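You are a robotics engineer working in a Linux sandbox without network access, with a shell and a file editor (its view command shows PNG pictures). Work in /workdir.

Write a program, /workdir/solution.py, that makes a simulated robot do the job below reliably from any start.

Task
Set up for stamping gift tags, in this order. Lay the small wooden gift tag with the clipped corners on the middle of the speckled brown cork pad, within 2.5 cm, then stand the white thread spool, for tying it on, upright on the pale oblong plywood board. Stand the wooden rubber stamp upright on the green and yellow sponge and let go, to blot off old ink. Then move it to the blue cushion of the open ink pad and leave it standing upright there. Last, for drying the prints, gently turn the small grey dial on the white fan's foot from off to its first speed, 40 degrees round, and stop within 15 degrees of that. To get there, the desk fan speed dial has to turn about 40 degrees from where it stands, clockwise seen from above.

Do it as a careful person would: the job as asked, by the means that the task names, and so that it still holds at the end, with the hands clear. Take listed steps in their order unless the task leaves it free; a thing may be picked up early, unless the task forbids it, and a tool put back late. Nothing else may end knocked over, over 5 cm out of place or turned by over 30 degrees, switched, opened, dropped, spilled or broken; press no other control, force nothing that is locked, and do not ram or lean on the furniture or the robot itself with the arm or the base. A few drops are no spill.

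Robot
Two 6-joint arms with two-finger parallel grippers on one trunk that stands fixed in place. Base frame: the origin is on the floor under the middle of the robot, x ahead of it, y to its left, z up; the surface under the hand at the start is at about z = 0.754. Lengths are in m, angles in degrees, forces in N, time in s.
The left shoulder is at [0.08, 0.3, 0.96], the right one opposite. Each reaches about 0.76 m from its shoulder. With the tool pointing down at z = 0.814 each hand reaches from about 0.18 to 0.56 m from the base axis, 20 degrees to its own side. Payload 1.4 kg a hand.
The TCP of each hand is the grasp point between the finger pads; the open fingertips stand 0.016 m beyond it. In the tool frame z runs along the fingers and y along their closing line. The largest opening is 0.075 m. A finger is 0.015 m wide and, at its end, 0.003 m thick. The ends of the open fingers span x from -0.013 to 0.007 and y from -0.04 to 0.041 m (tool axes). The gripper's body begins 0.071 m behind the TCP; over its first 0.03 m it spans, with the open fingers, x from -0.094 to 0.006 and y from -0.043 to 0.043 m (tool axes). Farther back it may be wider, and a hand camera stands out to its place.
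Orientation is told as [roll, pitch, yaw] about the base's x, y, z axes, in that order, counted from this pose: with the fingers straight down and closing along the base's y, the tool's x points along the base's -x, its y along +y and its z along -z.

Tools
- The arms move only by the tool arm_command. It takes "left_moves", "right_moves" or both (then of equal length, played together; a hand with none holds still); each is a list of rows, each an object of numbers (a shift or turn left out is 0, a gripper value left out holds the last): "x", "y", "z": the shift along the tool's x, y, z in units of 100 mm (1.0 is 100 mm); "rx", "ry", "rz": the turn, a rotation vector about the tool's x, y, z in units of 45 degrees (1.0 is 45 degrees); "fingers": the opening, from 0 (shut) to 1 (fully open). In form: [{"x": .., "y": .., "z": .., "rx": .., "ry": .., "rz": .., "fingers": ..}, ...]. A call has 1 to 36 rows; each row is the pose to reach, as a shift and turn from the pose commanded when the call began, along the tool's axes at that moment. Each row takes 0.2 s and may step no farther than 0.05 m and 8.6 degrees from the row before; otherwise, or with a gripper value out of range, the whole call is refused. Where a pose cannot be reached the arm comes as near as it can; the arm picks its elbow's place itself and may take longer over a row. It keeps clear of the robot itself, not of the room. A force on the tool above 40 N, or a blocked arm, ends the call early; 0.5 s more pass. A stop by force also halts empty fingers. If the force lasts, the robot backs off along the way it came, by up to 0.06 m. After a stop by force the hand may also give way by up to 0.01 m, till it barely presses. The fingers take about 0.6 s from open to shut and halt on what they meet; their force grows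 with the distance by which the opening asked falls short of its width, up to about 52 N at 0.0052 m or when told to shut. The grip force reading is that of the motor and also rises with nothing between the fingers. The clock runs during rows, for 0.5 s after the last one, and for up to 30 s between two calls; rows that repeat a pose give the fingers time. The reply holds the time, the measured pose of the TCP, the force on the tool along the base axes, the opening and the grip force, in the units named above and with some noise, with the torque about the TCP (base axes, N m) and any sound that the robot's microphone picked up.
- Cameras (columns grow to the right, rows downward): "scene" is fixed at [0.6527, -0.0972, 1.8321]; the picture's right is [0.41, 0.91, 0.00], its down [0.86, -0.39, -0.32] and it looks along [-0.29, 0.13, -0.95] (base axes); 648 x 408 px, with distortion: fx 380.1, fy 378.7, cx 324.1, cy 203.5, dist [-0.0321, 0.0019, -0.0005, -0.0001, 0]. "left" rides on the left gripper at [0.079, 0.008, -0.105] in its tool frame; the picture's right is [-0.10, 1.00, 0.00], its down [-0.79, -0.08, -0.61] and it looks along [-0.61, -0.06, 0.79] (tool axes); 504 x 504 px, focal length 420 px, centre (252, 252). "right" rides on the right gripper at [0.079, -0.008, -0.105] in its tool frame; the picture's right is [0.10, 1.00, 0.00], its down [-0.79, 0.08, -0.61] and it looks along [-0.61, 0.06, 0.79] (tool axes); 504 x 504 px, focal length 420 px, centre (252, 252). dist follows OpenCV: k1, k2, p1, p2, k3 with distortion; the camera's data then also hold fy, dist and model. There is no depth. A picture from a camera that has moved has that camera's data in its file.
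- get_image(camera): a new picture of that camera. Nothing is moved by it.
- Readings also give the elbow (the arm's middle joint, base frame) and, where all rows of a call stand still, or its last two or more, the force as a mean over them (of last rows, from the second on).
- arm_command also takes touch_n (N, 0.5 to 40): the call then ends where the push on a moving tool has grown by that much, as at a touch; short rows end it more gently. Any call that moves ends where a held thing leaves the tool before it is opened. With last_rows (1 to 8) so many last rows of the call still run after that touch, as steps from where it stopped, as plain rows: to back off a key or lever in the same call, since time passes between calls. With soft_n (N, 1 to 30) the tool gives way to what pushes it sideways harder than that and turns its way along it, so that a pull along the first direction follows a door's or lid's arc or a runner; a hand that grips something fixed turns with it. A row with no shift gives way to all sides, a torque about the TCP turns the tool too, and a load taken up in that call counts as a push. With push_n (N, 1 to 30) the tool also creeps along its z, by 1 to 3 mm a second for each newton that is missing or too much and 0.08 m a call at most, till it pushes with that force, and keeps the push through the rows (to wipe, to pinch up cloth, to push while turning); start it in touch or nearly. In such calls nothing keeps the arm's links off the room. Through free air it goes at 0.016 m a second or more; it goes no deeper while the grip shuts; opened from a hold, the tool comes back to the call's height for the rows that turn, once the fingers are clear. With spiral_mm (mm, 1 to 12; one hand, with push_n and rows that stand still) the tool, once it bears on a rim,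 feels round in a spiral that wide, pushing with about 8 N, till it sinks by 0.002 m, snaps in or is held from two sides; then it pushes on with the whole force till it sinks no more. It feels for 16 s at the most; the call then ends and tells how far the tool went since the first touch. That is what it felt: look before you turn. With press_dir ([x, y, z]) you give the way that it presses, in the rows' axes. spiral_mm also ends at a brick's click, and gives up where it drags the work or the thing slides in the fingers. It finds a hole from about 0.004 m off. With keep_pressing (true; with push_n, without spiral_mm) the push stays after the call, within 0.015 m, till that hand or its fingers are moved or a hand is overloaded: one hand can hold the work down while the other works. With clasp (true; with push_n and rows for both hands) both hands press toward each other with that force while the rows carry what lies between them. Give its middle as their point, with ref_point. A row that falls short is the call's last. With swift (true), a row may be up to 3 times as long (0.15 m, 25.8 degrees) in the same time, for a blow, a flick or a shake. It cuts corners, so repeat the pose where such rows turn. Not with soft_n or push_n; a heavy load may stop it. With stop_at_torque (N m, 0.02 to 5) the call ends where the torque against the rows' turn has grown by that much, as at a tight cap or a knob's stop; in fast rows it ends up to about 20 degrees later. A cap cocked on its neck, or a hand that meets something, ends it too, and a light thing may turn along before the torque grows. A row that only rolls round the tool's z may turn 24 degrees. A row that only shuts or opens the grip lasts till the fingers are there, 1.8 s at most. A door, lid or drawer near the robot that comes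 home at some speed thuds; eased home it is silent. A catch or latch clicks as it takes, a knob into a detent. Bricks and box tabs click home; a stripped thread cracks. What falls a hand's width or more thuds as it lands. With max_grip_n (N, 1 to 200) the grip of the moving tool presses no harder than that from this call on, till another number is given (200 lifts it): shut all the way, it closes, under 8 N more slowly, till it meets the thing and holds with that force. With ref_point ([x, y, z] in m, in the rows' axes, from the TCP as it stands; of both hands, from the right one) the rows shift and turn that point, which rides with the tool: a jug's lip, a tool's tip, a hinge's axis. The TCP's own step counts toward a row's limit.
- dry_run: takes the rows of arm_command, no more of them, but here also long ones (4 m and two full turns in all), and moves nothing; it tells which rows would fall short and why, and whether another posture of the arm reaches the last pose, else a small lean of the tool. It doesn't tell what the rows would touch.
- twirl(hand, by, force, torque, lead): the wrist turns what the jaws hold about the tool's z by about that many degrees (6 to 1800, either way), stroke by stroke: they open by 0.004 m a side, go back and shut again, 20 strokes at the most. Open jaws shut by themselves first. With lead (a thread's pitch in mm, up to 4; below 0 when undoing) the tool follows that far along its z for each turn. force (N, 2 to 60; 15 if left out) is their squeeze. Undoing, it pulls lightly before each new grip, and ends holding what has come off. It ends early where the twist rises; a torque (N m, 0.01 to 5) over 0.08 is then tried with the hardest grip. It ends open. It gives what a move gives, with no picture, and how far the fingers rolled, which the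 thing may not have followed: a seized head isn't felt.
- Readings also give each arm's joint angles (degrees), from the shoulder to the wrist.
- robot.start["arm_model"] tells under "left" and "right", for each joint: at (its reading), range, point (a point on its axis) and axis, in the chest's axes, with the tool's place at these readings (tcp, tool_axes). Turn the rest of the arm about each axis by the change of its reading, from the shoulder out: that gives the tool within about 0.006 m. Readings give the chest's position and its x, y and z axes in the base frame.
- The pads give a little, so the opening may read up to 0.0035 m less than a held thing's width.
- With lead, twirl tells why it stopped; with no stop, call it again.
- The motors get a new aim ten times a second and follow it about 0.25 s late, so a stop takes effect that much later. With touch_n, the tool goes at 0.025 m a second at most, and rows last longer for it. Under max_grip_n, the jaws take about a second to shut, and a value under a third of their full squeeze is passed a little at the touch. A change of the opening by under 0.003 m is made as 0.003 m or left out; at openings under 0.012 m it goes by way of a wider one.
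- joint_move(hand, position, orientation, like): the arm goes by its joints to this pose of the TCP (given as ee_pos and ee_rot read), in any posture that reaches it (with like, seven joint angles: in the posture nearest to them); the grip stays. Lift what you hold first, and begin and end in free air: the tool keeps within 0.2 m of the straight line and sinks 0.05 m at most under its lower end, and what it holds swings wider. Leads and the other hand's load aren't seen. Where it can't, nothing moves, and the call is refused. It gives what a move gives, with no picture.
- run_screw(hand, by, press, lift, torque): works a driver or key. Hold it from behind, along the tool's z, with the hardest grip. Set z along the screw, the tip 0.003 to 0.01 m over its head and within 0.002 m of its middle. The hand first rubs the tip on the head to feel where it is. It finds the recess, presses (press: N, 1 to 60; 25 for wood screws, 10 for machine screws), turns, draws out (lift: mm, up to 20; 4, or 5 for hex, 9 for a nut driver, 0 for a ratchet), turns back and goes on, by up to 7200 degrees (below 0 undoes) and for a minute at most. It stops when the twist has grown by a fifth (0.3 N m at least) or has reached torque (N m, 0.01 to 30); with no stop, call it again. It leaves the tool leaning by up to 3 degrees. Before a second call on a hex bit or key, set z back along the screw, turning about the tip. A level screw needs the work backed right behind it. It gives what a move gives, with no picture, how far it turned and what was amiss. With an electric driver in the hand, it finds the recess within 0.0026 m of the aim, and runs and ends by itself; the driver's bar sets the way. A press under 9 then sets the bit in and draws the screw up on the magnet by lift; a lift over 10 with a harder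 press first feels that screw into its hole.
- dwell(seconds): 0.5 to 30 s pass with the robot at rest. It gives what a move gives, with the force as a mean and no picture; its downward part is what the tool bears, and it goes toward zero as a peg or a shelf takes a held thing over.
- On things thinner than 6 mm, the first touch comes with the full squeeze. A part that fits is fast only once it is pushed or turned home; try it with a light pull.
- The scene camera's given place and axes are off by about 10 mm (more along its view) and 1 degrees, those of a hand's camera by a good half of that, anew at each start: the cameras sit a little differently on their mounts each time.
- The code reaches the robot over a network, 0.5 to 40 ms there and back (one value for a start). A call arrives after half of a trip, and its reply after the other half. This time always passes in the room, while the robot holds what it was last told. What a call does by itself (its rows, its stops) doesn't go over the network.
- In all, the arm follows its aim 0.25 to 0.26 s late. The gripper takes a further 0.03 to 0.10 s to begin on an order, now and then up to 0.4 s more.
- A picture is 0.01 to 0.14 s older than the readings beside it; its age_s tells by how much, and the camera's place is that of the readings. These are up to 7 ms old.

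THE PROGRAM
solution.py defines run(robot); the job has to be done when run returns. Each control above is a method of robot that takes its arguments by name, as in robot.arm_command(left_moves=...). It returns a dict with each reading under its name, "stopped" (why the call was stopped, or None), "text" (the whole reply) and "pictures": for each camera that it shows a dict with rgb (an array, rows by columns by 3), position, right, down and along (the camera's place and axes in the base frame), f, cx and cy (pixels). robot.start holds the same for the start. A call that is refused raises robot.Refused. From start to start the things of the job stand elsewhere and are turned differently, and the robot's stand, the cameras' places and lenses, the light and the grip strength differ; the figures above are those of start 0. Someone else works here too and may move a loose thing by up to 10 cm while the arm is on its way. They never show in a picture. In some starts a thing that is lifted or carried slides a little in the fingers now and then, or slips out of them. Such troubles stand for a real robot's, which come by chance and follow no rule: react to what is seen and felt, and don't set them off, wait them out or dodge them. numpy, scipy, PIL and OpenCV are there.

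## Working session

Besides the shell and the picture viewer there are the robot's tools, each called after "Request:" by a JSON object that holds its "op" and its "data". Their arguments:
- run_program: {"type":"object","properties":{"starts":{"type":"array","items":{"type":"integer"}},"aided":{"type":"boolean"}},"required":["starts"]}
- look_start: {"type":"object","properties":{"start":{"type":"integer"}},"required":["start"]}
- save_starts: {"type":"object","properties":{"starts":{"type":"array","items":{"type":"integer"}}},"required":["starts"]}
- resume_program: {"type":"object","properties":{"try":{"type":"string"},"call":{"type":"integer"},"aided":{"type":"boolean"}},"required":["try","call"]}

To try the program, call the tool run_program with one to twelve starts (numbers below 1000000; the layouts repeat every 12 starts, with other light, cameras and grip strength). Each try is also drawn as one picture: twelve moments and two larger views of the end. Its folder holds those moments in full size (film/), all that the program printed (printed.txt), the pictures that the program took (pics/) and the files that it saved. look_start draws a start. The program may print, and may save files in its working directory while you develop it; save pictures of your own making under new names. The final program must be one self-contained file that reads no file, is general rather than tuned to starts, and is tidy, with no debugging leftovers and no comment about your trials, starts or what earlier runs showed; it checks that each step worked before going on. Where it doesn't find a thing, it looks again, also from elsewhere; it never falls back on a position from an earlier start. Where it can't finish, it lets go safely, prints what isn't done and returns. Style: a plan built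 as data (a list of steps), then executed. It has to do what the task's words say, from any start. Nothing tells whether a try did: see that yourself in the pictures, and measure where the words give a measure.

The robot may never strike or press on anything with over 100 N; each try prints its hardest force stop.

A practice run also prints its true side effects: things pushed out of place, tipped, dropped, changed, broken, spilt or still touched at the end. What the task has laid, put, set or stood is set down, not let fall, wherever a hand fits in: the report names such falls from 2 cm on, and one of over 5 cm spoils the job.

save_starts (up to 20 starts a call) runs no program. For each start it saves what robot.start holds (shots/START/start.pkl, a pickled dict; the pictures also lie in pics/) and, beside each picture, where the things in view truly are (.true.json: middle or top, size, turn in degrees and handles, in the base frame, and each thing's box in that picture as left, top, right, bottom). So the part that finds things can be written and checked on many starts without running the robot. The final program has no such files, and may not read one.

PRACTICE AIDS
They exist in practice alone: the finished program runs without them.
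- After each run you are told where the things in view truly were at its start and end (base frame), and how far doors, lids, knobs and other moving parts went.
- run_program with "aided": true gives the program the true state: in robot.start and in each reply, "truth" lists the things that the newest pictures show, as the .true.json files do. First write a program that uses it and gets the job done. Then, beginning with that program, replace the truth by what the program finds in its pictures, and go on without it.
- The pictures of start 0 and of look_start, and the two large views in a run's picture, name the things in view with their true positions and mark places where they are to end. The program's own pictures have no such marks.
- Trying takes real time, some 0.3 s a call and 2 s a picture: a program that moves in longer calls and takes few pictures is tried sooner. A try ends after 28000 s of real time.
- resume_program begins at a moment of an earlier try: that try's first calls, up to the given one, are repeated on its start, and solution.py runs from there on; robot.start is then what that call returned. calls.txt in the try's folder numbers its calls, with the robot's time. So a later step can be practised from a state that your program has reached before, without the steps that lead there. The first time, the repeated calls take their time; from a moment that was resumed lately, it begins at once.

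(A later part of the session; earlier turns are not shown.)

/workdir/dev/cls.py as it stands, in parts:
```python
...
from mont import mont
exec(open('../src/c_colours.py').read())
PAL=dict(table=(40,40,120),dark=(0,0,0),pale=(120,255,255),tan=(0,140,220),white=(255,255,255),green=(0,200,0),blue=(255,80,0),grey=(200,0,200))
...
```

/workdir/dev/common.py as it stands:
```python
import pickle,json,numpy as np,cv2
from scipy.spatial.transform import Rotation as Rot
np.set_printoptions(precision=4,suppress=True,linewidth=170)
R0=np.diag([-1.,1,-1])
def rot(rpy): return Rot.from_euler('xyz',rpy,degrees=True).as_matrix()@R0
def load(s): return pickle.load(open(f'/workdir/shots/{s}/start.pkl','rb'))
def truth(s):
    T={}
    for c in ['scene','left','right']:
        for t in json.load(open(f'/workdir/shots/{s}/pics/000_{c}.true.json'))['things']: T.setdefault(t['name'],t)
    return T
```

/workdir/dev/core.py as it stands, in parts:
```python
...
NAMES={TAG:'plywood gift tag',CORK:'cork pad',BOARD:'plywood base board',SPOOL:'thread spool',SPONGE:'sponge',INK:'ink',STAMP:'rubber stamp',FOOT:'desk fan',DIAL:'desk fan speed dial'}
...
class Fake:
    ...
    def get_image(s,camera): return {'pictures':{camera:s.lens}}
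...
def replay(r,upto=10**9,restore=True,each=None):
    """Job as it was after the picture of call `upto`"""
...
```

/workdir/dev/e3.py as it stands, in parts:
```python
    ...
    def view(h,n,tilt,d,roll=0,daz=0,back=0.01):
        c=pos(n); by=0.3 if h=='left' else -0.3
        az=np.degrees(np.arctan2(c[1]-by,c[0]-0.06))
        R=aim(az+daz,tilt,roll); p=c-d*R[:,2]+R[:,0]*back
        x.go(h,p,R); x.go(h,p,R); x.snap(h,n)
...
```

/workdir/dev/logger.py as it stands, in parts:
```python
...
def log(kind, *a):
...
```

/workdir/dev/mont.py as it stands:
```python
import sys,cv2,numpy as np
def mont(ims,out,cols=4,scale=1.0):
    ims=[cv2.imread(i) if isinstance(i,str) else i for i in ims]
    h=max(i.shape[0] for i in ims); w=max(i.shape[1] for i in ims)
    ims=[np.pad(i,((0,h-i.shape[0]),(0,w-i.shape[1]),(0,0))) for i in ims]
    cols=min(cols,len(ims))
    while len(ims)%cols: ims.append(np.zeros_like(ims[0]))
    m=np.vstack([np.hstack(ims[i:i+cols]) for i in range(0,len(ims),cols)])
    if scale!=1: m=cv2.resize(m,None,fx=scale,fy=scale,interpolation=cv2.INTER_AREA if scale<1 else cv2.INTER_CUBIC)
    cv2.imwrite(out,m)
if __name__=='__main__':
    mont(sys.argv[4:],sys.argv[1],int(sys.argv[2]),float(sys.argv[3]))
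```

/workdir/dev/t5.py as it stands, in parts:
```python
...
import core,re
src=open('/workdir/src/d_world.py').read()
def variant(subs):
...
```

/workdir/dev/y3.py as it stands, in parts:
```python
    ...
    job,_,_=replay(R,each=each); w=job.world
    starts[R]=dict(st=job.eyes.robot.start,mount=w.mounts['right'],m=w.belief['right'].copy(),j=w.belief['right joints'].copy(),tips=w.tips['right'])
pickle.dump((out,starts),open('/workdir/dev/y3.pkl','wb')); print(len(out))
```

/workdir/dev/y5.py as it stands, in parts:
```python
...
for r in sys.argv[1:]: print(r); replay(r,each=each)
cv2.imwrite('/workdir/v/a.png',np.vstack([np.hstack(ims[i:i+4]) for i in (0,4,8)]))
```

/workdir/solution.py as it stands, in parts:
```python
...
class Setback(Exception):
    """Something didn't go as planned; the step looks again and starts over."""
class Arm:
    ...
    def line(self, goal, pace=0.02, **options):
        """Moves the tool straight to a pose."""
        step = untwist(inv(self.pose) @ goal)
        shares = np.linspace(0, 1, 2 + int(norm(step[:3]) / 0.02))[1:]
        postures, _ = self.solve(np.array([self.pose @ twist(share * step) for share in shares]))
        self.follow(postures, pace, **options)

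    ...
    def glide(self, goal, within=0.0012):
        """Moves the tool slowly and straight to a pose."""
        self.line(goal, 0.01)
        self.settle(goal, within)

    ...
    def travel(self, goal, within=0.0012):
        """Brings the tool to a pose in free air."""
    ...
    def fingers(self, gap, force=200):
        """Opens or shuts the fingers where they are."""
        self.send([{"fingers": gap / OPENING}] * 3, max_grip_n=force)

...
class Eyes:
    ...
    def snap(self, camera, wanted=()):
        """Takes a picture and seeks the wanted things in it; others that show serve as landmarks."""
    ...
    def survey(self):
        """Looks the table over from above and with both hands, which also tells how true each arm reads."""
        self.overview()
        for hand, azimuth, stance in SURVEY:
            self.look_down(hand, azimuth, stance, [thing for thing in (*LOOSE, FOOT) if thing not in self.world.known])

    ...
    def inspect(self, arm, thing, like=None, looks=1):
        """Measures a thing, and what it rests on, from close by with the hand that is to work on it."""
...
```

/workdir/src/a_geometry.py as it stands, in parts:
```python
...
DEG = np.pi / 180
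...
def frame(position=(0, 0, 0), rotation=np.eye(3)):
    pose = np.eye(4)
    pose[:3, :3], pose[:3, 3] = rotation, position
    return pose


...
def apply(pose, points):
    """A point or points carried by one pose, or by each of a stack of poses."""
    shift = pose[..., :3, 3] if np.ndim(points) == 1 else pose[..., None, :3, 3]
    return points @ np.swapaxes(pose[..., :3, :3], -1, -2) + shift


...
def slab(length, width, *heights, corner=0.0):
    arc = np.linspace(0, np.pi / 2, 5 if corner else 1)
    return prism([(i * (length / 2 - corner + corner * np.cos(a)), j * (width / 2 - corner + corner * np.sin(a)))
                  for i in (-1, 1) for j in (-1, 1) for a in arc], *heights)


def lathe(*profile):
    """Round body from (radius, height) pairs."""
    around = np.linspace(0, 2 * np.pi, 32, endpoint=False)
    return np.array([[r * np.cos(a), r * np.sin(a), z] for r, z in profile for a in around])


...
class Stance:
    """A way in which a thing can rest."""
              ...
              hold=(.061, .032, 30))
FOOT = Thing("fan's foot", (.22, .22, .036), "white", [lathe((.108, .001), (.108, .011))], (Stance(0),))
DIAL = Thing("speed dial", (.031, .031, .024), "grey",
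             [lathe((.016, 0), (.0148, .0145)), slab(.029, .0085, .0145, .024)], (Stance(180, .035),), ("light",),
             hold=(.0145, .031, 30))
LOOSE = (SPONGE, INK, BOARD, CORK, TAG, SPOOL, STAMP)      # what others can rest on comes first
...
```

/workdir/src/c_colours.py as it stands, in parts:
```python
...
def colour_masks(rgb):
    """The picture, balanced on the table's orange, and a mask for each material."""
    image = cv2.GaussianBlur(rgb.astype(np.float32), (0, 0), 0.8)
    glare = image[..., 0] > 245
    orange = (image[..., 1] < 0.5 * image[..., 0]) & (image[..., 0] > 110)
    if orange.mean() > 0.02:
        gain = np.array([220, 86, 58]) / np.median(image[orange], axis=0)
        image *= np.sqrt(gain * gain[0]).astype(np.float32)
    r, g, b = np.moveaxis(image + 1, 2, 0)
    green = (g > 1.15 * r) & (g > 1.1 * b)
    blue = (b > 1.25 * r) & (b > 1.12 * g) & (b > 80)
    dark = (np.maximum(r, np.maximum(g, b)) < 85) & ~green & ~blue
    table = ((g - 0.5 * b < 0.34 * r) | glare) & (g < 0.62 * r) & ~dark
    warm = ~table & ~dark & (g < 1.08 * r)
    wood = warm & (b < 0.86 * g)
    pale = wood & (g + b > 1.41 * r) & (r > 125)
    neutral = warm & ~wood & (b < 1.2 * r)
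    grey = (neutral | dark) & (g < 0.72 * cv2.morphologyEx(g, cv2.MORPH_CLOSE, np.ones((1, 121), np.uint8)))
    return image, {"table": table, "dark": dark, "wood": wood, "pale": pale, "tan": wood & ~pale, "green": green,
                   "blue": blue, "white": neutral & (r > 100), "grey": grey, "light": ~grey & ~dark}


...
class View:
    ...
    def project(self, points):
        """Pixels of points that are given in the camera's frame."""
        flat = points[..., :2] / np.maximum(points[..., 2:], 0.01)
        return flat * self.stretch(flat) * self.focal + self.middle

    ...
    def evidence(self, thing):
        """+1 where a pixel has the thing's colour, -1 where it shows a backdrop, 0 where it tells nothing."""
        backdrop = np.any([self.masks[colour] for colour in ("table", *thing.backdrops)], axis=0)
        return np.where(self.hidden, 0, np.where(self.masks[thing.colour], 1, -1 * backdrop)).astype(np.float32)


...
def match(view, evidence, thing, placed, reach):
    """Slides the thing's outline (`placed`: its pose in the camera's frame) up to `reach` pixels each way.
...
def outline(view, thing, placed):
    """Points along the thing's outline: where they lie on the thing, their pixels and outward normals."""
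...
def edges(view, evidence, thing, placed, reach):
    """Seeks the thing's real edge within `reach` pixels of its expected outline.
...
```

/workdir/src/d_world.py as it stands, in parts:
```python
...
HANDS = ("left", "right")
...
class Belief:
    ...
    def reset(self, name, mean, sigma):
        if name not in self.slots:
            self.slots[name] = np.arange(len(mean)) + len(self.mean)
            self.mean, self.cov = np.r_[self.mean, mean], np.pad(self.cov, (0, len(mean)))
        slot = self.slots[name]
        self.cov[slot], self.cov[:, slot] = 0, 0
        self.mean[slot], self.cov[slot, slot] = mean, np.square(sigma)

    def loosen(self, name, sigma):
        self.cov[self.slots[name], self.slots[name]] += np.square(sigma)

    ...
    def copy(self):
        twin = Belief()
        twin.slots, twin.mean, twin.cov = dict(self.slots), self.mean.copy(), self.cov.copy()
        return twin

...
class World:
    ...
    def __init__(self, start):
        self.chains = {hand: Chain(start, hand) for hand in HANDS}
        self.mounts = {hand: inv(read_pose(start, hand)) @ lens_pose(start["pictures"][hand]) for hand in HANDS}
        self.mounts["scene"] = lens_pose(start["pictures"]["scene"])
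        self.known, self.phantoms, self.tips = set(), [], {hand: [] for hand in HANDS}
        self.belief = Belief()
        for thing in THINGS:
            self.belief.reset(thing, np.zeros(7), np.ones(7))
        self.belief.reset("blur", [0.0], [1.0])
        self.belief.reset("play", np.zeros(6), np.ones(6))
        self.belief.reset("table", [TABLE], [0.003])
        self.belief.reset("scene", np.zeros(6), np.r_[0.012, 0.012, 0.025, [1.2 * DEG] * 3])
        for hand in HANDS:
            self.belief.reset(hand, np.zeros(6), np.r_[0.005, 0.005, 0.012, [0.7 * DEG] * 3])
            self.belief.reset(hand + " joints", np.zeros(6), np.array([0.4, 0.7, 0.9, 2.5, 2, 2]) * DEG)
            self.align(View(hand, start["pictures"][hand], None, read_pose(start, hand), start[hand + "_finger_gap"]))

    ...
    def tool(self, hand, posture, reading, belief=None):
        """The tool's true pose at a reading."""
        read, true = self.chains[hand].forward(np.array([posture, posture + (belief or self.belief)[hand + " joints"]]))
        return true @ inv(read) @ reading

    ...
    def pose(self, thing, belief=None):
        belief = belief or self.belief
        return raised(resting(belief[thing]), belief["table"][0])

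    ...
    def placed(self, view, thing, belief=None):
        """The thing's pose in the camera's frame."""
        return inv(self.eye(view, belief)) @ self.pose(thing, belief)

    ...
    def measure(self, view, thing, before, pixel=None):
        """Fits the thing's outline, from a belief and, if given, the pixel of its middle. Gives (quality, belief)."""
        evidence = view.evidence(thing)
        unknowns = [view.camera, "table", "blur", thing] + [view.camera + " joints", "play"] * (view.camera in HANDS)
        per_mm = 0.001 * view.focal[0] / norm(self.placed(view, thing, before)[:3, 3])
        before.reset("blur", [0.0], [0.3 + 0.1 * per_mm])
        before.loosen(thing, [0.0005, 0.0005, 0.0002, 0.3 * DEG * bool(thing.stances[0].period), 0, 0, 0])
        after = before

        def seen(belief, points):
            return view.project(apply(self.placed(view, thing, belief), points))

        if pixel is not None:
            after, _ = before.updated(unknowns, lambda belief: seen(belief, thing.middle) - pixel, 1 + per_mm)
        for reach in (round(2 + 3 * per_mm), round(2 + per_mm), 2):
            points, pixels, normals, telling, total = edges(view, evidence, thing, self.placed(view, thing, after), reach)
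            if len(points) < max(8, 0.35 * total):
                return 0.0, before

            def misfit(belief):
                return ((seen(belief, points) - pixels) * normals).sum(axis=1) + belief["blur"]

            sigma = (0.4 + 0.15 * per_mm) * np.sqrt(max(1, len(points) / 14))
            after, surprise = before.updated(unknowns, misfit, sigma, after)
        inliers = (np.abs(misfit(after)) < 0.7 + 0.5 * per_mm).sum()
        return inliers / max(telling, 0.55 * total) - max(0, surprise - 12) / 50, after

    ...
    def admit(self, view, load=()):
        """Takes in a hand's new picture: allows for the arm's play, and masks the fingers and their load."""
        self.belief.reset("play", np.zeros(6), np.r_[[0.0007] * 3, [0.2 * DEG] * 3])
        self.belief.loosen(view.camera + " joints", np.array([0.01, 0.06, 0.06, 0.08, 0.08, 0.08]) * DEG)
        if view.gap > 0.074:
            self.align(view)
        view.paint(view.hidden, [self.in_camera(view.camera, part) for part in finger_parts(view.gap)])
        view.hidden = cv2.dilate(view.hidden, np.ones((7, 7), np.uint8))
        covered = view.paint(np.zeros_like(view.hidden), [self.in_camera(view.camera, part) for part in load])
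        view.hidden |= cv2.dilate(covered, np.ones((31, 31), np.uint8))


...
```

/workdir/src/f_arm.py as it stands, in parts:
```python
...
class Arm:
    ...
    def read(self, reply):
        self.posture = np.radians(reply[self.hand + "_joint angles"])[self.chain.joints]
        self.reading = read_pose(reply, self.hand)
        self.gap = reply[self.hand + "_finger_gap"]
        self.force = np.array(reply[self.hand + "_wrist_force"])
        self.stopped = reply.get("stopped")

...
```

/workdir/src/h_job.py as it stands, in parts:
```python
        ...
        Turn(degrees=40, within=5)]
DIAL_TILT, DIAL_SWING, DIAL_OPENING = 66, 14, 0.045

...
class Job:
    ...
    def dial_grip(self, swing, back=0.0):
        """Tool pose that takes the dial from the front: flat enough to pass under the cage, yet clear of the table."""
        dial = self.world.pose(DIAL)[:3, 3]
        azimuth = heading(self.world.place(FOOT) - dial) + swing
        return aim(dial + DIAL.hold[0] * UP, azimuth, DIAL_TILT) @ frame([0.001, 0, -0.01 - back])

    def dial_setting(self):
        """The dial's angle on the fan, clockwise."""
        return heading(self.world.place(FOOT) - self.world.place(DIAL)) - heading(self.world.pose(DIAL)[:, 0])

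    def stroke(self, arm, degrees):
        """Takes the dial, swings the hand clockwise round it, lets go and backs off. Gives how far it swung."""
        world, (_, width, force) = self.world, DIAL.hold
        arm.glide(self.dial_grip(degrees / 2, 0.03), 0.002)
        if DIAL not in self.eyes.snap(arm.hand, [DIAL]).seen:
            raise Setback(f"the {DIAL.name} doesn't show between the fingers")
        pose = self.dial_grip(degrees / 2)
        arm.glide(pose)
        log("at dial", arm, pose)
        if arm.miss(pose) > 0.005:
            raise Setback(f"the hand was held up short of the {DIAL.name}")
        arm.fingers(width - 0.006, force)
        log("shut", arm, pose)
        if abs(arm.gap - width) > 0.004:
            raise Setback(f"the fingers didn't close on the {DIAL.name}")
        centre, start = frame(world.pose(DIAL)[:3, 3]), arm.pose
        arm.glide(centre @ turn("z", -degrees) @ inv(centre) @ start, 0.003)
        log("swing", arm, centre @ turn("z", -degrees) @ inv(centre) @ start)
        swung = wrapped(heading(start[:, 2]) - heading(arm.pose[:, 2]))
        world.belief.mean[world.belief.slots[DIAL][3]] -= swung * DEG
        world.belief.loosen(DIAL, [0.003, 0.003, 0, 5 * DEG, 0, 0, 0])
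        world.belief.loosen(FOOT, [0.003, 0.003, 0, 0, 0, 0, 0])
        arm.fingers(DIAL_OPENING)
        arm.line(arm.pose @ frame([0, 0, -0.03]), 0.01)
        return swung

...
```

```bash
cd /workdir && python3 - <<'EOF'
p='src/d_world.py'; s=open(p).read()
s=s.replace('''before.reset("blur", [0.0], [0.3 + 0.1 * per_mm])''','''before.reset("blur", [-0.25 - 0.1 * per_mm], [0.3 + 0.1 * per_mm])''')
s=s.replace('''        self.belief.loosen(view.camera + " joints", np.array([0.01, 0.06, 0.06, 0.08, 0.08, 0.08]) * DEG)
''','''        moved = np.abs(view.posture - self.postures.get(view.camera, view.posture))
        self.postures[view.camera] = view.posture
        self.belief.loosen(view.camera + " joints", np.array([0.01, 0.06, 0.06, 0.1, 0.2, 0.1]) * DEG
                           + moved * [0, 0.008, 0.008, 0.012, 0.004, 0.002])
''')
s=s.replace('''        self.known, self.phantoms, self.tips = set(), [], {hand: [] for hand in HANDS}
''','''        self.known, self.phantoms, self.postures, self.tips = set(), [], {}, {hand: [] for hand in HANDS}
''')
open(p,'w').write(s)
p='src/a_geometry.py'; s=open(p).read()
s=s.replace('''[lathe((.016, 0), (.0148, .0145)), slab(.029, .0085, .0145, .024)], (Stance(180, .035),)''','''[lathe((.0162, 0), (.0149, .014)), slab(.029, .0085, .014, .0252)], (Stance(180, .035),)''')
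open(p,'w').write(s)
EOF
cd dev; cat > y6.py <<'EOF'
from core import *
np.set_printoptions(precision=1,suppress=True,linewidth=200)
def each(job,v,e):
    w=job.world; T=e['truth']; o=''
    for t in (FOOT,DIAL):
        if t in v.seen and NAMES[t] in T: o+=' %s%s'%(t.name[-4:],(w.pose(t)[:2,3]-T[NAMES[t]]['centre'][:2])*1000)
    if DIAL in v.seen: o+=' z%.1f a%.0f/%.0f'%(w.pose(DIAL)[2,3]*1000,job.dial_setting(),T[NAMES[DIAL]]['now'])
    if e['n']>18: print(e['n'],e['camera'][0],'%.1f'%(w.table*1000),o,w.belief['right joints']/DEG,'MISS' if DIAL.name in e['wanted'] and DIAL not in v.seen else '','t%.0f'%np.degrees(np.arccos(-w.tool('right',v.posture,v.reading)[2,2])))
for r in sys.argv[1:]: print('\n',r); replay(r,upto=100,each=each,restore=False)
EOF
python3 y6.py 015_start1 015_start5 > /tmp/a1 & python3 y6.py 015_start10 014 > /tmp/a2; wait; cat /tmp/a[12]
```

```text
 015_start1
20 l 758.8  [-0.8  1.  -0.3  4.6  0.8 -0.4]  t32
24 r 758.9  foot[-10.7 -11.6] dial[ -5.9 -10.4] z793.9 a4/0 [-0.9  0.8 -0.2  4.8  0.6 -0.6]  t40
27 r 758.9  foot[-11.1 -12. ] dial[ -6.7 -10.5] z794.1 a2/0 [-0.9  0.7 -0.2  4.9  0.5 -0.6]  t40
30 r 758.8  foot[-10.3 -10.8] dial[-7.  -9.2] z794.2 a1/0 [-0.9  0.9 -0.5  4.9  0.5 -0.6]  t40
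39 r 759.8  dial[-7.4 -9.1] z795.2 a1/0 [-1.   1.3 -0.9  5.7  0.4 -0.7]  t65
50 r 760.0  foot[-10.1 -10.3] dial[-7.4 -9. ] z795.6 a1/0 [-1.   1.1 -1.   5.6  0.4 -0.6]  t41
53 r 760.0  foot[-9.9 -9.9] dial[-7.3 -8.8] z795.6 a1/0 [-1.   1.1 -1.1  5.5  0.3 -0.7]  t40
61 r 760.0  [-1.   1.1 -1.1  5.5  0.3 -0.7] MISS t66
68 r 760.0  foot[-9.8 -9.8] dial[-7.3 -8.9] z795.6 a1/0 [-1.   1.  -1.1  5.7  0.1 -0.7]  t40
70 r 759.7  foot[-10.2 -10. ] dial[-7.7 -8.9] z795.3 a1/0 [-1.   1.  -1.1  5.5  0.  -0.8]  t30
76 r 760.3  dial[-7.9 -8.9] z796.0 a1/0 [-1.   1.1 -1.3  6.5  0.1 -0.8]  t65
87 r 760.3  foot[-10.   -9.8] dial[-7.8 -8.2] z796.1 a1/0 [-1.   1.  -1.3  6.1  0.  -0.9]  t40
89 r 760.1  foot[-10.2 -10. ] dial[-7.9 -8.2] z795.9 a1/0 [-1.   1.  -1.3  5.7 -0.  -1. ]  t30
97 r 760.5  dial[-7.8 -7.8] z796.4 a0/0 [-1.1  1.2 -1.5  6.5  0.3 -1.1]  t65

 015_start5
20 l 759.1  [ 0.3 -0.9  0.3 -1.5 -1.7  0.9]  t40
24 r 758.9  foot[ 8.9 11.9] dial[13.3 10.8] z793.9 a1/0 [ 0.3 -1.1  0.5 -1.6 -1.9  0.9]  t40
28 r 758.9  foot[ 9.8 12.3] dial[14.  11.2] z794.0 a1/0 [ 0.2 -1.   0.5 -1.6 -1.9  0.9]  t41
30 r 758.9  foot[10.6 13. ] dial[13.9 11.9] z794.2 a1/0 [ 0.3 -0.9  0.4 -2.1 -1.3  1.1]  t40
35 r 758.9  dial[14. 12.] z794.1 a1/0 [ 0.3 -0.9  0.6 -1.1 -1.4  1.1]  t65
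43 r 758.9  [ 0.3 -0.9  0.6 -1.1 -1.4  1.1] MISS t66
54 r 758.9  [ 0.3 -0.9  0.6 -1.1 -1.4  1.1] MISS t66
69 r 759.0  foot[11.1 13.1] dial[15.2 11.7] z794.1 a-141/38 [ 0.3 -0.9  0.3 -1.7 -2.   0.9]  t40
71 r 759.0  foot[11.8 13.6] dial[14.9 12.2] z794.2 a-141/38 [ 0.3 -0.8  0.3 -2.2 -1.4  1. ]  t40

 015_start10
20 l 758.5  [ 0.3 -0.6  0.5  0.8 -0.3  0.3]  t39
23 r 758.6  foot[-0.9  7.4] dial[3.5 6.1] z793.7 a-1/0 [ 0.4 -0.7  0.7  0.6 -0.7  0.3]  t39
26 r 758.6  foot[-1.1  6.7] dial[3.1 5.5] z793.7 a-0/0 [ 0.4 -0.7  0.7  0.7 -0.8  0.4]  t40
29 r 758.7  foot[0.5 8.7] dial[3.5 7.7] z794.1 a-0/0 [ 0.4 -0.4  0.4  0.4 -0.1  0.2]  t40
35 r 758.9  dial[3.3 7.6] z794.3 a1/0 [ 0.5 -0.4  0.5  1.7 -0.3  0.3]  t65
42 r 759.0  foot[0.4 8.9] dial[3.4 8. ] z794.5 a1/0 [ 0.5 -0.4  0.3  0.7 -0.4  0.4]  t41
45 r 759.0  foot[0.8 9.3] dial[3.5 8.3] z794.6 a1/0 [ 0.5 -0.4  0.2  0.6 -0.1  0.4]  t40
51 r 759.1  dial[3.6 8.4] z794.7 a1/0 [ 0.5 -0.2  0.2  1.6 -0.2  0.4]  t65
58 r 759.2  foot[1.  9.5] dial[3.6 8.5] z794.9 a1/0 [ 0.4 -0.2  0.   0.8 -0.4  0.4]  t40
61 r 759.2  foot[1.3 9.8] dial[3.8 8.7] z794.9 a1/0 [ 0.5 -0.2 -0.   0.7 -0.2  0.4]  t40
67 r 759.3  dial[3.8 8.8] z795.1 a1/0 [ 0.4 -0.1 -0.1  1.5 -0.2  0.3]  t65
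76 r 759.3  [ 0.4 -0.1 -0.1  1.5 -0.2  0.3] MISS t66
87 r 759.4  foot[1.5 9.9] dial[3.8 8.4] z795.2 a1/12 [ 0.4 -0.2 -0.2  1.  -0.5  0.2]  t41
89 r 759.5  foot[1.6 9.9] dial[4.  8.6] z795.3 a1/12 [ 0.4 -0.1 -0.2  0.9 -0.7  0.2]  t40
95 r 759.5  [ 0.4 -0.1 -0.2  0.9 -0.7  0.2] MISS t66

 014
20 l 759.5  [ 0.1 -0.   0.1  2.7  0.7  2. ]  t36
24 r 759.7  foot[-6.5 -0.8] dial[-2.4 -0.5] z794.8 a-1/0 [-0.  -0.2  0.2  2.8  0.5  1.9]  t40
26 r 759.7  foot[-6.9 -1. ] dial[-2.9 -0.6] z794.9 a-1/0 [ 0.  -0.2  0.3  2.9  0.6  1.9]  t40
29 r 759.7  foot[-6.5 -0.6] dial[-3.1 -0.7] z795.1 a-0/0 [-0.  -0.1  0.2  2.7  0.2  1.7]  t40
36 r 761.1  dial[-4.3 -0.6] z796.6 a-1/0 [-0.   0.  -0.2  3.9  0.1  1.8]  t65
37 l 761.1  [-0.   0.  -0.2  3.9  0.1  1.8]  t60
40 r 761.4  dial[-4.7 -0.1] z797.0 a-0/0 [-0.1  0.1 -0.3  4.1  0.2  1.8]  t65
41 l 761.4  [-0.1  0.1 -0.3  4.1  0.2  1.8]  t60
43 r 761.6  dial[-5.2 -0.4] z797.1 a0/0 [-0.   0.  -0.3  4.6  0.   1.8]  t66
44 l 761.6  [-0.   0.  -0.3  4.6  0.   1.8]  t60
46 r 761.6  [-0.   0.  -0.3  4.6  0.   1.8] MISS t66
47 l 761.6  [-0.   0.  -0.3  4.6  0.   1.8]  t60
```

```bash
cd /workdir && sed -i 's/\[lathe((.108, .001), (.108, .011))\]/[lathe((.11, 0), (.1075, .01))]/' src/a_geometry.py && cd dev && cat > y7.py <<'EOF'
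from core import *
ims=[]
def each(job,v,e):
    if e['camera']!='right' or v.gap>0.07 or e['n'] not in N: return
    w=job.world; b=w.belief.copy(); b.reset("play",np.zeros(6),np.r_[[0.002]*3,[2*DEG]*3])
    ev=v.evidence(DIAL); sc,px=match(v,ev,DIAL,w.placed(v,DIAL),60); q,a=w.measure(v,DIAL,b,px); pl=w.placed(v,DIAL,a)
    E=edges(v,ev,DIAL,pl,2)
    c=np.int32(v.project(apply(pl,DIAL.middle))); win=np.s_[c[1]-60:c[1]+60,c[0]-65:c[0]+65]
    im=cv2.resize(v.lens['rgb'][...,::-1][win],None,fx=3,fy=3,interpolation=cv2.INTER_CUBIC); m=cv2.resize(np.uint8(127+ev[win]*100),None,fx=3,fy=3,interpolation=0)[...,None].repeat(3,2)
    for I in (im,m):
        for p in outline(v,DIAL,pl)[1]: cv2.circle(I,tuple(np.int32((p-c+[65,60]+.5)*3)),1,(255,0,255),-1)
        for p in E[1]: cv2.circle(I,tuple(np.int32((p-c+[65,60]+.5)*3)),1,(0,200,0),-1)
    cv2.putText(im,'%d q%.2f'%(e['n'],q),(5,20),0,.7,(255,255,255),2); ims.append(np.vstack([im,m]))
for r,N in (('015_start1',(61,76,128,141)),('015_start10',(35,104)),('015_start5',(43,54))): replay(r,upto=max(N),each=each)
cv2.imwrite('/workdir/v/a.png',np.vstack([np.hstack(ims[i:i+4]) for i in (0,4)]))
EOF
python3 y7.py
```

```text
(no output)
```

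View /workdir/v/a.png

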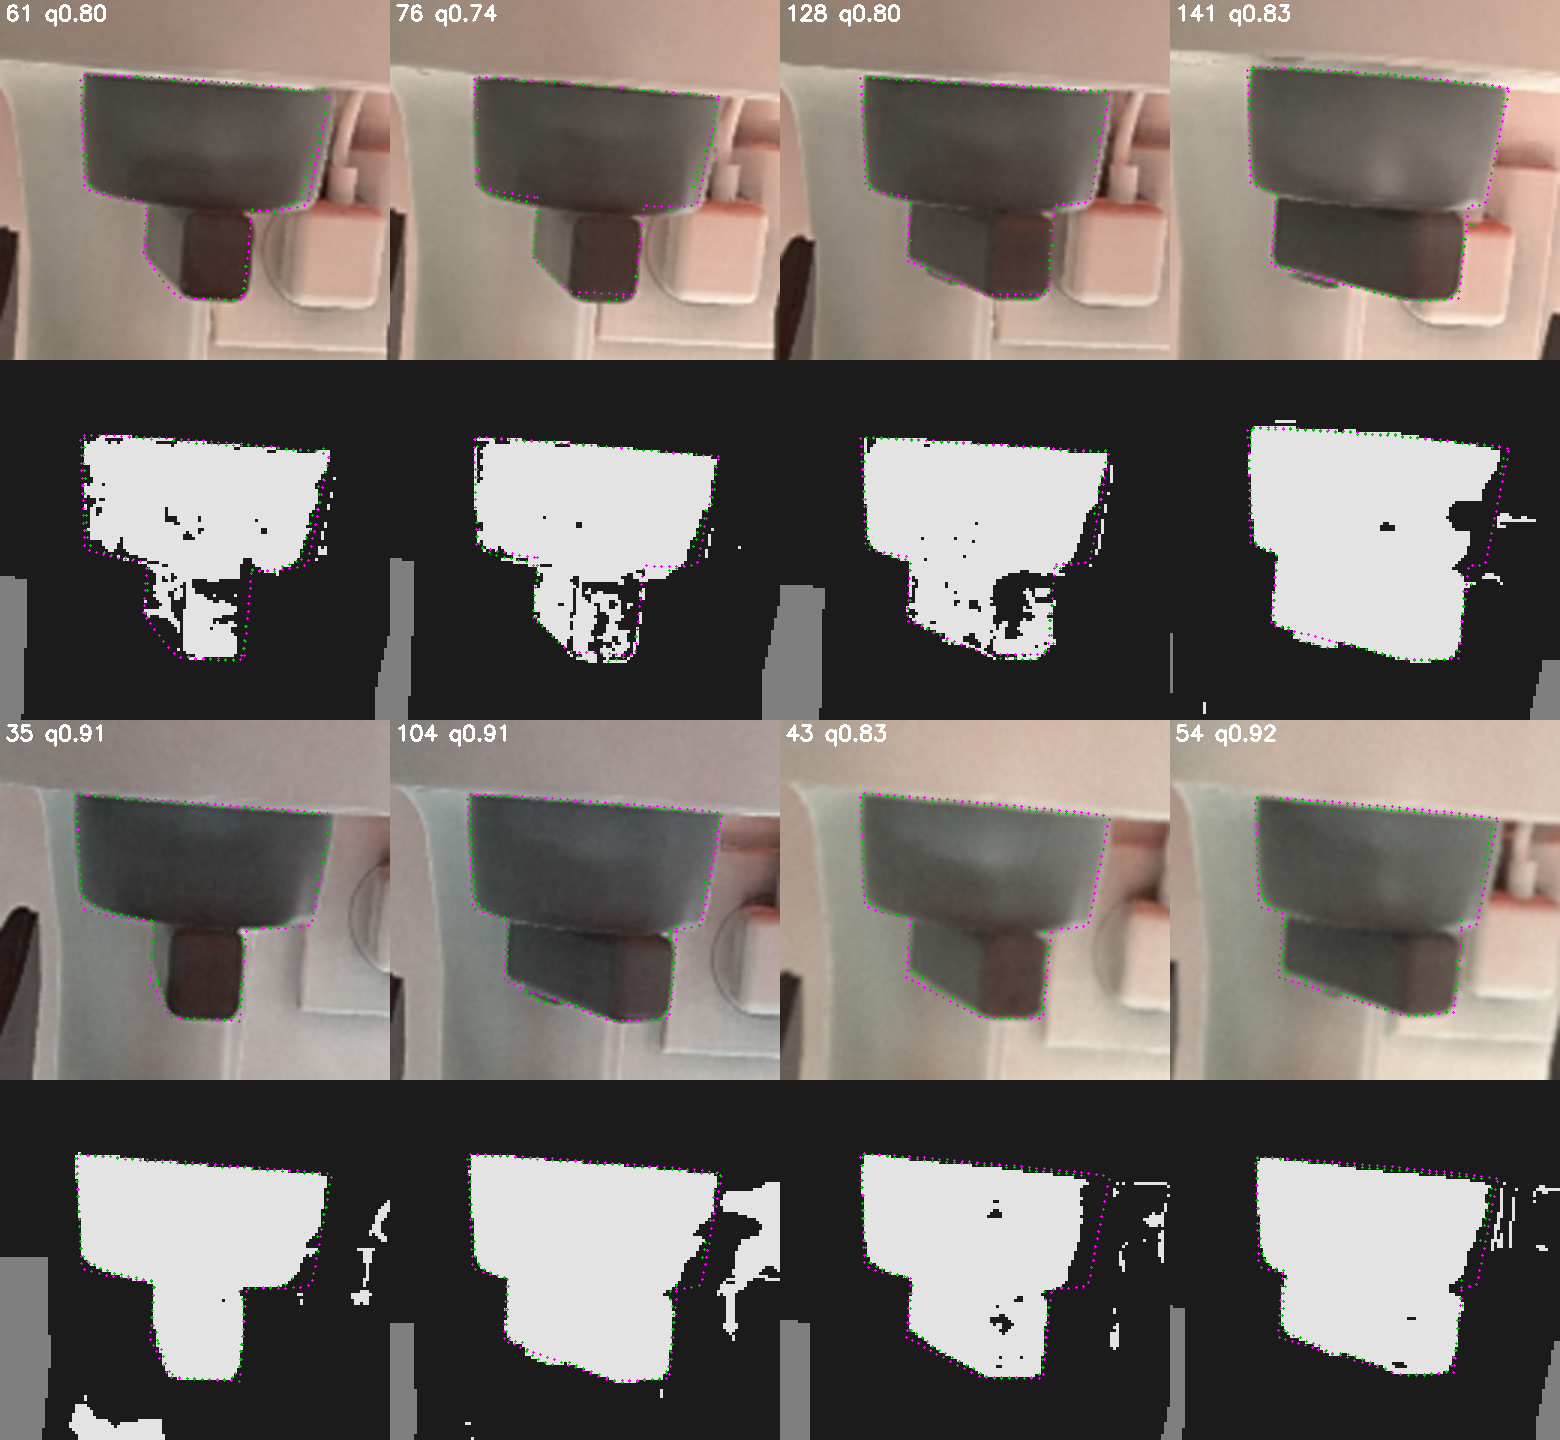

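```bash
cd /workdir && python3 - <<'EOF'
p='src/c_colours.py'; s=open(p).read()
s=s.replace('''    grey = (neutral | dark) & (g < 0.72 * cv2''','''    grey = (dark | (r < 1.6 * g) & ~green & ~blue) & (g < 0.75 * cv2''')
open(p,'w').write(s)
p='src/h_job.py'; s=open(p).read()
s=s.replace("DIAL_TILT, DIAL_SWING, DIAL_OPENING = 66, 14, 0.045","DIAL_TILT, DIAL_SWING, DIAL_OPENING = 68, 14, 0.045")
s=s.replace("frame([0.001, 0, -0.01 - back])","frame([0.001, 0, -0.013 - back])")
s=s.replace('''        arm.glide(self.dial_grip(degrees / 2, 0.03), 0.002)
        if DIAL not in self.eyes.snap(arm.hand, [DIAL]).seen:
            raise Setback(f"the {DIAL.name} doesn't show between the fingers")
''','''        for back in (0.03, 0.045):
            arm.glide(self.dial_grip(degrees / 2, back), 0.002)
            if DIAL in self.eyes.snap(arm.hand, [DIAL]).seen:
                break
        else:
            raise Setback(f"the {DIAL.name} doesn't show between the fingers")
''')
open(p,'w').write(s)
p='src/a_geometry.py'; s=open(p).read()
s=s.replace("hold=(.0145, .031, 30))","hold=(.013, .031, 30))")
open(p,'w').write(s)
EOF
cat > dev/exp3.py <<'EOF'

def run(robot):
    job = Job(robot); log("job", job); w = job.world; arm = job.arms["right"]
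    job.eyes.survey()
    job.eyes.inspect(arm, FOOT); job.eyes.inspect(arm, DIAL, job.dial_grip(10), looks=2)
    arm.fingers(0.045)
    arm.travel(job.dial_grip(3, 0.1), 0.003)
    def fan():
        robot.get_image(camera="scene")
        return [t.get('centre') for t in robot.truth if t['name'] in ('desk fan vanes', 'desk fan')]
    for az, shifts in ((7, [(0, 0), (4, 0), (8, 0)]), (-7, [(0, 0), (4, 0), (8, 0)]), (7, [(0, 0), (0, -3), (0, -6), (0, -9)])):
        arm.glide(job.dial_grip(az, 0.03), 0.002)
        job.eyes.snap("right", [DIAL])
        goal = job.dial_grip(az)
        for x, z in shifts:
            pose = frame([x / 1000, 0, z / 1000]) @ goal
            arm.line(pose, 0.01); arm.line(pose, 0.01)
            log("at", arm, goal); print("[]     ", x, z, fan())
        arm.line(arm.pose @ frame([0, 0, -0.035]), 0.01)
EOF
cat src/[a-h]_*.py dev/exp3.py dev/logger.py > solution.py; python3 -c "import solution"; cd dev; python3 y7.py
```

```text
(no output)
```

Request:
{"op": "run_program", "data": {"starts": [1,10,6], "aided": true}}

```text
start 1: the program ran to its end; ended at 104 s after 78 calls; force stops 0; side effects: none; picture: runs/017_start1/film.png
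truly, at the start (base frame, m): plywood gift tag middle [0.417, 0.131, 0.762], turned -90.0 degrees; cork pad middle [0.436, 0.242, 0.769], turned 4.0 degrees; thread spool middle [0.216, 0.165, 0.781], turned 107.0 degrees; plywood base board middle [0.638, 0.303, 0.764], turned 102.0 degrees; rubber stamp middle [0.4, -0.272, 0.799], turned -131.0 degrees; sponge middle [0.318, -0.083, 0.776]; ink top [0.64, 0.158, 0.774], turned 163.0 degrees; desk fan speed dial middle [0.665, -0.18, 0.807], turned to 0.0 degrees (shut 0.0, open 120.0); rough wood block middle [0.512, 0.478, 0.782], turned -77.0 degrees; glue gun switch middle [0.535, -0.069, 0.862], slid to 0.0 (shut 0.0, open 0.008); hot glue gun middle [0.515, -0.054, 0.81], turned 142.0 degrees; ink pad middle [0.63, 0.123, 0.768], turned 163.0 degrees; desk fan vanes middle [0.693, -0.18, 1.025], turned to 0.0 degrees (shut 0.0, open 180.0); desk fan middle [0.735, -0.18, 0.959], turned -90.0 degrees; marker pen middle [0.745, 0.29, 0.769], turned -104.0 degrees; art brush middle [0.68, -0.56, 0.865], turned -80.0 degrees
truly, at the end (base frame, m): plywood gift tag middle [0.417, 0.131, 0.762], turned -90.0 degrees; cork pad middle [0.436, 0.242, 0.769], turned 4.0 degrees; thread spool middle [0.216, 0.165, 0.781], turned 107.0 degrees; plywood base board middle [0.638, 0.303, 0.764], turned 102.0 degrees; sponge middle [0.318, -0.083, 0.776]; ink top [0.64, 0.158, 0.774], turned 163.0 degrees; desk fan speed dial middle [0.665, -0.18, 0.807], turned to 0.0 degrees (shut 0.0, open 120.0); desk fan middle [0.735, -0.18, 0.959], turned -90.0 degrees; glue gun switch middle [0.535, -0.069, 0.862], slid to 0.0 (shut 0.0, open 0.008); hot glue gun middle [0.515, -0.054, 0.81], turned 142.0 degrees; desk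 fan vanes middle [0.693, -0.18, 1.025], turned to 0.0 degrees (shut 0.0, open 180.0); desk fan cord middle [0.885, -0.09, 0.772]; glue gun cord middle [0.787, 0.062, 0.776]; rough wood block middle [0.512, 0.478, 0.782], turned -77.0 degrees; ice-cream stick middle [0.519, 0.455, 0.806], turned -65.0 degrees; ink pad middle [0.63, 0.123, 0.768], turned 163.0 degrees
truly, parts that move: desk fan speed dial turns from 0 (shut) to 120 (open) degrees: 0 at the start, 0 to 0 on the way, 0 at the end; glue gun switch slides from 0 (shut) to 8 (open) mm: 0 at the start, 0 to 0 on the way, 0 at the end; desk fan vanes turns from 0 (shut) to 180 (open) degrees: 0 at the start, 0 to 0 on the way, 0 at the end; glue gun trigger slides from 0 (shut) to 12 (open) mm: -0 at the start, -0 to -0 on the way, -0 at the end

start 10: the program ran to its end; ended at 100 s after 74 calls; force stops 0; side effects: none; picture: runs/017_start10/film.png
truly, at the start (base frame, m): plywood gift tag middle [0.507, 0.093, 0.762], turned -90.0 degrees; cork pad middle [0.478, 0.26, 0.769], turned 125.0 degrees; thread spool middle [0.28, 0.125, 0.781], turned 34.0 degrees; plywood base board middle [0.662, 0.262, 0.764], turned 160.0 degrees; rubber stamp middle [0.338, -0.194, 0.799], turned 85.0 degrees; sponge middle [0.307, -0.036, 0.776]; ink top [0.754, 0.079, 0.778], turned 71.0 degrees; desk fan speed dial middle [0.715, -0.23, 0.807], turned to 0.0 degrees (shut 0.0, open 120.0); rough wood block middle [0.562, 0.428, 0.782], turned -77.0 degrees; hot glue gun middle [0.563, -0.089, 0.81], turned 162.0 degrees; glue gun trigger middle [0.569, -0.091, 0.799], slid to -0.0 (shut 0.0, open 0.012); desk fan vanes middle [0.743, -0.23, 1.025], turned to 0.0 degrees (shut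 0.0, open 180.0); desk fan middle [0.785, -0.23, 0.959], turned -90.0 degrees; ink pad middle [0.72, 0.09, 0.772], turned 71.0 degrees; marker pen middle [0.795, 0.24, 0.769], turned -104.0 degrees
truly, at the end (base frame, m): plywood gift tag middle [0.507, 0.093, 0.762], turned -90.0 degrees; cork pad middle [0.478, 0.26, 0.769], turned 125.0 degrees; thread spool middle [0.28, 0.125, 0.781], turned 34.0 degrees; plywood base board middle [0.662, 0.262, 0.764], turned 160.0 degrees; rubber stamp middle [0.338, -0.194, 0.799], turned 85.0 degrees; sponge middle [0.307, -0.036, 0.776]; ink top [0.754, 0.079, 0.778], turned 71.0 degrees; desk fan speed dial middle [0.715, -0.23, 0.807], turned to 0.0 degrees (shut 0.0, open 120.0); desk fan middle [0.785, -0.23, 0.959], turned -90.0 degrees; hot glue gun middle [0.563, -0.089, 0.81], turned 162.0 degrees; desk fan vanes middle [0.743, -0.23, 1.025], turned to 0.0 degrees (shut 0.0, open 180.0); desk fan cord middle [0.935, -0.14, 0.772]; glue gun cord middle [0.829, 0.024, 0.777]; ink pad middle [0.72, 0.09, 0.772], turned 71.0 degrees; desk fan plug middle [1.038, -0.11, 0.86], turned -90.0 degrees; rough wood block middle [0.562, 0.428, 0.782], turned -77.0 degrees
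truly, parts that move: desk fan speed dial turns from 0 (shut) to 120 (open) degrees: 0 at the start, 0 to 0 on the way, 0 at the end; glue gun trigger slides from 0 (shut) to 12 (open) mm: -0 at the start, -0 to -0 on the way, -0 at the end; desk fan vanes turns from 0 (shut) to 180 (open) degrees: 0 at the start, 0 to 0 on the way, 0 at the end; glue gun switch slides from 0 (shut) to 8 (open) mm: 0 at the start, 0 to 0 on the way, 0 at the end

start 6: the program ran to its end; ended at 105 s after 78 calls; force stops 0; side effects: none; picture: runs/017_start6/film.png
truly, at the start (base frame, m): plywood gift tag middle [0.406, 0.052, 0.762], turned -90.0 degrees; cork pad middle [0.417, 0.272, 0.769], turned -149.0 degrees; thread spool middle [0.375, 0.179, 0.781], turned 91.0 degrees; plywood base board middle [0.63, 0.251, 0.764], turned 92.0 degrees; rubber stamp middle [0.31, -0.153, 0.799], turned 66.0 degrees; sponge middle [0.26, -0.01, 0.776]; ink top [0.558, 0.031, 0.774], turned -8.0 degrees; desk fan speed dial middle [0.665, -0.23, 0.807], turned to 0.0 degrees (shut 0.0, open 120.0); ice-cream stick middle [0.519, 0.405, 0.806], turned -65.0 degrees; drawing pin middle [0.516, 0.44, 0.81], turned -70.0 degrees; rough wood block middle [0.512, 0.428, 0.782], turned -77.0 degrees; hot glue gun middle [0.515, -0.104, 0.81], turned 142.0 degrees; glue gun trigger middle [0.521, -0.108, 0.799], slid to -0.0 (shut 0.0, open 0.012); ink pad middle [0.563, 0.067, 0.768], turned -8.0 degrees; desk fan vanes middle [0.693, -0.23, 1.025], turned to 0.0 degrees (shut 0.0, open 180.0); desk fan middle [0.735, -0.23, 0.959], turned -90.0 degrees
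truly, at the end (base frame, m): plywood gift tag middle [0.406, 0.052, 0.762], turned -90.0 degrees; cork pad middle [0.417, 0.272, 0.769], turned -149.0 degrees; thread spool middle [0.375, 0.179, 0.781], turned 91.0 degrees; plywood base board middle [0.63, 0.251, 0.764], turned 92.0 degrees; rubber stamp middle [0.31, -0.153, 0.799], turned 66.0 degrees; sponge middle [0.26, -0.01, 0.776]; ink top [0.558, 0.031, 0.774], turned -8.0 degrees; desk fan speed dial middle [0.665, -0.23, 0.807], turned to 0.0 degrees (shut 0.0, open 120.0); desk fan middle [0.735, -0.23, 0.959], turned -90.0 degrees; hot glue gun middle [0.515, -0.104, 0.81], turned 142.0 degrees; desk fan vanes middle [0.693, -0.23, 1.025], turned to -0.0 degrees (shut 0.0, open 180.0); desk fan cord middle [0.885, -0.14, 0.772]; glue gun cord middle [0.787, 0.012, 0.776]; ink pad middle [0.563, 0.067, 0.768], turned -8.0 degrees; rough wood block middle [0.512, 0.428, 0.782], turned -77.0 degrees; ice-cream stick middle [0.519, 0.405, 0.806], turned -65.0 degrees
truly, parts that move: desk fan speed dial turns from 0 (shut) to 120 (open) degrees: 0 at the start, 0 to 0 on the way, 0 at the end; glue gun trigger slides from 0 (shut) to 12 (open) mm: -0 at the start, -0 to -0 on the way, -0 at the end; desk fan vanes turns from 0 (shut) to 180 (open) degrees: 0 at the start, 0 to 0 on the way, -0 at the end; chequered pinwheel hub turns from 0 (shut) to 360 (open) degrees: 0 at the start, 0 to 0 on the way, 0 at the end; glue gun switch slides from 0 (shut) to 8 (open) mm: 0 at the start, 0 to 0 on the way, 0 at the end
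```

```bash
cd /workdir && for s in 1 10 6; do echo == $s; tail -n +10 runs/017_start$s/trace.txt | cut -c1-130 | sed -e ':a;N;$!ba;s/gap 0.04[0-9]*\n\[\]/ /g' | sed 's/true\[.*//; s/ at ([^)]*)//'; done
```

```text
== 1
[25 9s] right (0.513,-0.163,0.911 az-11 t40)  foot*:-5,-19 dial*:-5,-16 a4/0.0 
[28 10s] right (0.560,-0.216,0.893 az10 t41)  foot*:-6,-19 dial*:-5,-17 a3/0.0 
[31 11s] right (0.537,-0.157,0.941 az-20 t30)  foot*:-6,-19 dial*:-6,-17 a3/0.0 
[37 11s] right (0.617,-0.202,0.816 az5 t66)  dial*:-6,-17 a3/0.0 
[39 11s] err [ 0.  -0.4 -0.9] 0.4deg f [-6.4 -1.2  3.3]        0 0 [[0.735, -0.18, 0.959], [0.693, -0.18, 1.025]]
[42 11s] err [ 1.5 -1.4 -5.3] 1.3deg f [-9.  -2.1  2.4]        4 0 [[0.735, -0.18, 0.959], [0.693, -0.18, 1.025]]
[45 11s] err [ 5.4 -0.6 -5.5] 0.9deg f [-5.1 -1.9 -0.2]        8 0 [[0.735, -0.18, 0.959], [0.693, -0.18, 1.025]]
[52 11s] right (0.620,-0.190,0.826 az-9 t68)  dial*:-7,-16 a3/0.0 
[54 11s] err [0.7 0.2 1.6] 0.5deg f [-3.5 -0.7  3.5]        0 0 [[0.735, -0.18, 0.959], [0.693, -0.18, 1.025]]
[57 11s] err [ 3.4 -0.6 -0.3] 0.3deg f [-5.6 -1.2  0.7]        4 0 [[0.735, -0.18, 0.959], [0.693, -0.18, 1.025]]
[60 11s] err [ 6.3  0.1 -1.8] 0.6deg f [-10.8  -1.5   2.1]        8 0 [[0.737, -0.18, 0.96], [0.696, -0.18, 1.026]]
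[65 12s] right (0.617,-0.199,0.825 az5 t68)  dial*:-7,-16 a3/0.0 
[67 12s] err [ 0.7 -0.2  1.4] 0.2deg f [-4.3 -0.5  2.1]        0 0 [[0.735, -0.18, 0.959], [0.693, -0.18, 1.025]]
[70 12s] err [ 1.4 -0.5 -2.4] 0.4deg f [0.  0.5 2.2]        0 -3 [[0.735, -0.18, 0.959], [0.693, -0.18, 1.025]]
[73 12s] err [ 0.2 -0.1 -5.1] 0.3deg f [-2.  -1.2  1. ]        0 -6 [[0.735, -0.18, 0.959], [0.693, -0.18, 1.025]]
[76 12s] err [-0.1  0.1 -6.4] 0.1deg f [-5.1 -1.8  4. ]        0 -9 [[0.735, -0.18, 0.959], [0.693, -0.18, 1.025]]
== 10
[23 9s] right (0.562,-0.216,0.909 az-3 t40)  foot*:3,8 dial*:4,7 a1/0.0 
[25 10s] right (0.572,-0.243,0.914 az6 t40)  foot*:3,9 dial*:4,7 a-0/0.0 
[27 10s] right (0.580,-0.168,0.914 az-22 t40)  foot*:3,9 dial*:4,8 a-1/0.0 
[35 11s] right (0.679,-0.228,0.821 az8 t68)  MISSED-dial
[37 11s] err [-0.2 -0.1 -0.1] 0.2deg f [-6.2 -0.2  2.3]        0 0 [[0.785, -0.23, 0.959], [0.743, -0.23, 1.025]]
[40 11s] err [ 4.  -0.4  0.3] 0.2deg f [-5.9 -0.4  2. ]        4 0 [[0.785, -0.23, 0.959], [0.743, -0.23, 1.025]]
[43 11s] err [9.  0.2 0.6] 0.2deg f [-5.6  0.   1.6]        8 0 [[0.785, -0.23, 0.959], [0.743, -0.23, 1.025]]
[48 11s] right (0.678,-0.218,0.822 az-6 t68)  MISSED-dial
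[50 11s] err [-0.2 -0.4 -0.7] 0.3deg f [-4.8 -0.8  1.8]        0 0 [[0.785, -0.23, 0.959], [0.743, -0.23, 1.025]]
[53 11s] err [ 4.1  0.2 -0.4] 0.2deg f [-5.5 -0.2  1.9]        4 0 [[0.785, -0.23, 0.959], [0.743, -0.23, 1.025]]
[56 11s] err [8.4 0.2 0.6] 0.3deg f [-5.3 -0.7  2. ]        8 0 [[0.785, -0.23, 0.959], [0.743, -0.23, 1.025]]
[61 11s] right (0.679,-0.227,0.822 az8 t68)  MISSED-dial
[63 11s] err [-0.1 -0.2  0.2] 0.1deg f [-5.  -0.5  1.6]        0 0 [[0.785, -0.23, 0.959], [0.743, -0.23, 1.025]]
[66 11s] err [ 0.2 -0.2 -0.5] 0.2deg f [-5.5  0.2  4.6]        0 -3 [[0.785, -0.23, 0.959], [0.743, -0.23, 1.025]]
[69 11s] err [ 1.4  0.  -0.8] 0.3deg f [-7.9 -0.5  9.3]        0 -6 [[0.785, -0.23, 0.959], [0.743, -0.23, 1.025]]
[72 11s] err [ 2.2  0.8 -1.6] 0.3deg f [-13.3  -1.2  15.2]        0 -9 [[0.785, -0.23, 0.959], [0.743, -0.23, 1.025]]
== 6
[24 8s] right (0.527,-0.229,0.909 az-5 t40)  foot*:12,-10 dial*:13,-8 a2/0.0 
[27 9s] right (0.575,-0.250,0.891 az6 t40)  foot*:12,-9 dial*:12,-9 a2/0.0 
[30 10s] right (0.540,-0.179,0.913 az-24 t39)  foot*:12,-10 dial*:12,-9 a1/0.0 
[36 10s] right (0.630,-0.243,0.813 az6 t66)  dial*:12,-8 a3/0.0 
[38 10s] err [ 0.6 -0.5 -0.9] 0.3deg f [-0.8 -0.1  1.5]        0 0 [[0.735, -0.23, 0.959], [0.693, -0.23, 1.025]]
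[41 10s] err [ 2.7 -0.3 -5.6] 0.6deg f [-6.4  0.   1.7]        4 0 [[0.735, -0.23, 0.959], [0.693, -0.23, 1.025]]
[44 10s] err [ 5.  -0.5 -6.2] 0.9deg f [-3.3  0.7 -0.8]        8 0 [[0.735, -0.23, 0.959], [0.693, -0.23, 1.025]]
[51 10s] right (0.638,-0.231,0.823 az-8 t68)  dial*:12,-8 a3/0.0 
[53 10s] err [-0.5  1.1 -1.5] 0.1deg f [-4.5 -0.3  2.3]        0 0 [[0.735, -0.23, 0.959], [0.693, -0.23, 1.025]]
[56 11s] err [4.1 1.1 0.1] 0.8deg f [-11.   -0.5   3.2]        4 0 [[0.735, -0.23, 0.96], [0.693, -0.23, 1.025]]
[59 11s] err [9.8 0.7 4.2] 0.6deg f [-8.1 -0.8  2.9]        8 0 [[0.742, -0.23, 0.961], [0.702, -0.23, 1.028]]
[65 11s] right (0.637,-0.243,0.822 az6 t68)  dial*:11,-8 a3/0.0 
[67 11s] err [-0.2 -0.7  0.1] 0.3deg f [-3.7  0.   2.9]        0 0 [[0.735, -0.23, 0.959], [0.693, -0.23, 1.025]]
[70 11s] err [-0.  -0.3 -3.8] 0.2deg f [-2.5 -1.8  1.6]        0 -3 [[0.735, -0.23, 0.959], [0.693, -0.23, 1.025]]
[73 11s] err [-0.1 -0.2 -4.4] 0.2deg f [-3.4 -0.6  3.7]        0 -6 [[0.735, -0.23, 0.959], [0.693, -0.23, 1.025]]
[76 11s] err [ 2.3 -0.1 -3.7] 0.6deg f [-6.8  0.   9. ]        0 -9 [[0.735, -0.23, 0.959], [0.693, -0.23, 1.025]]
```

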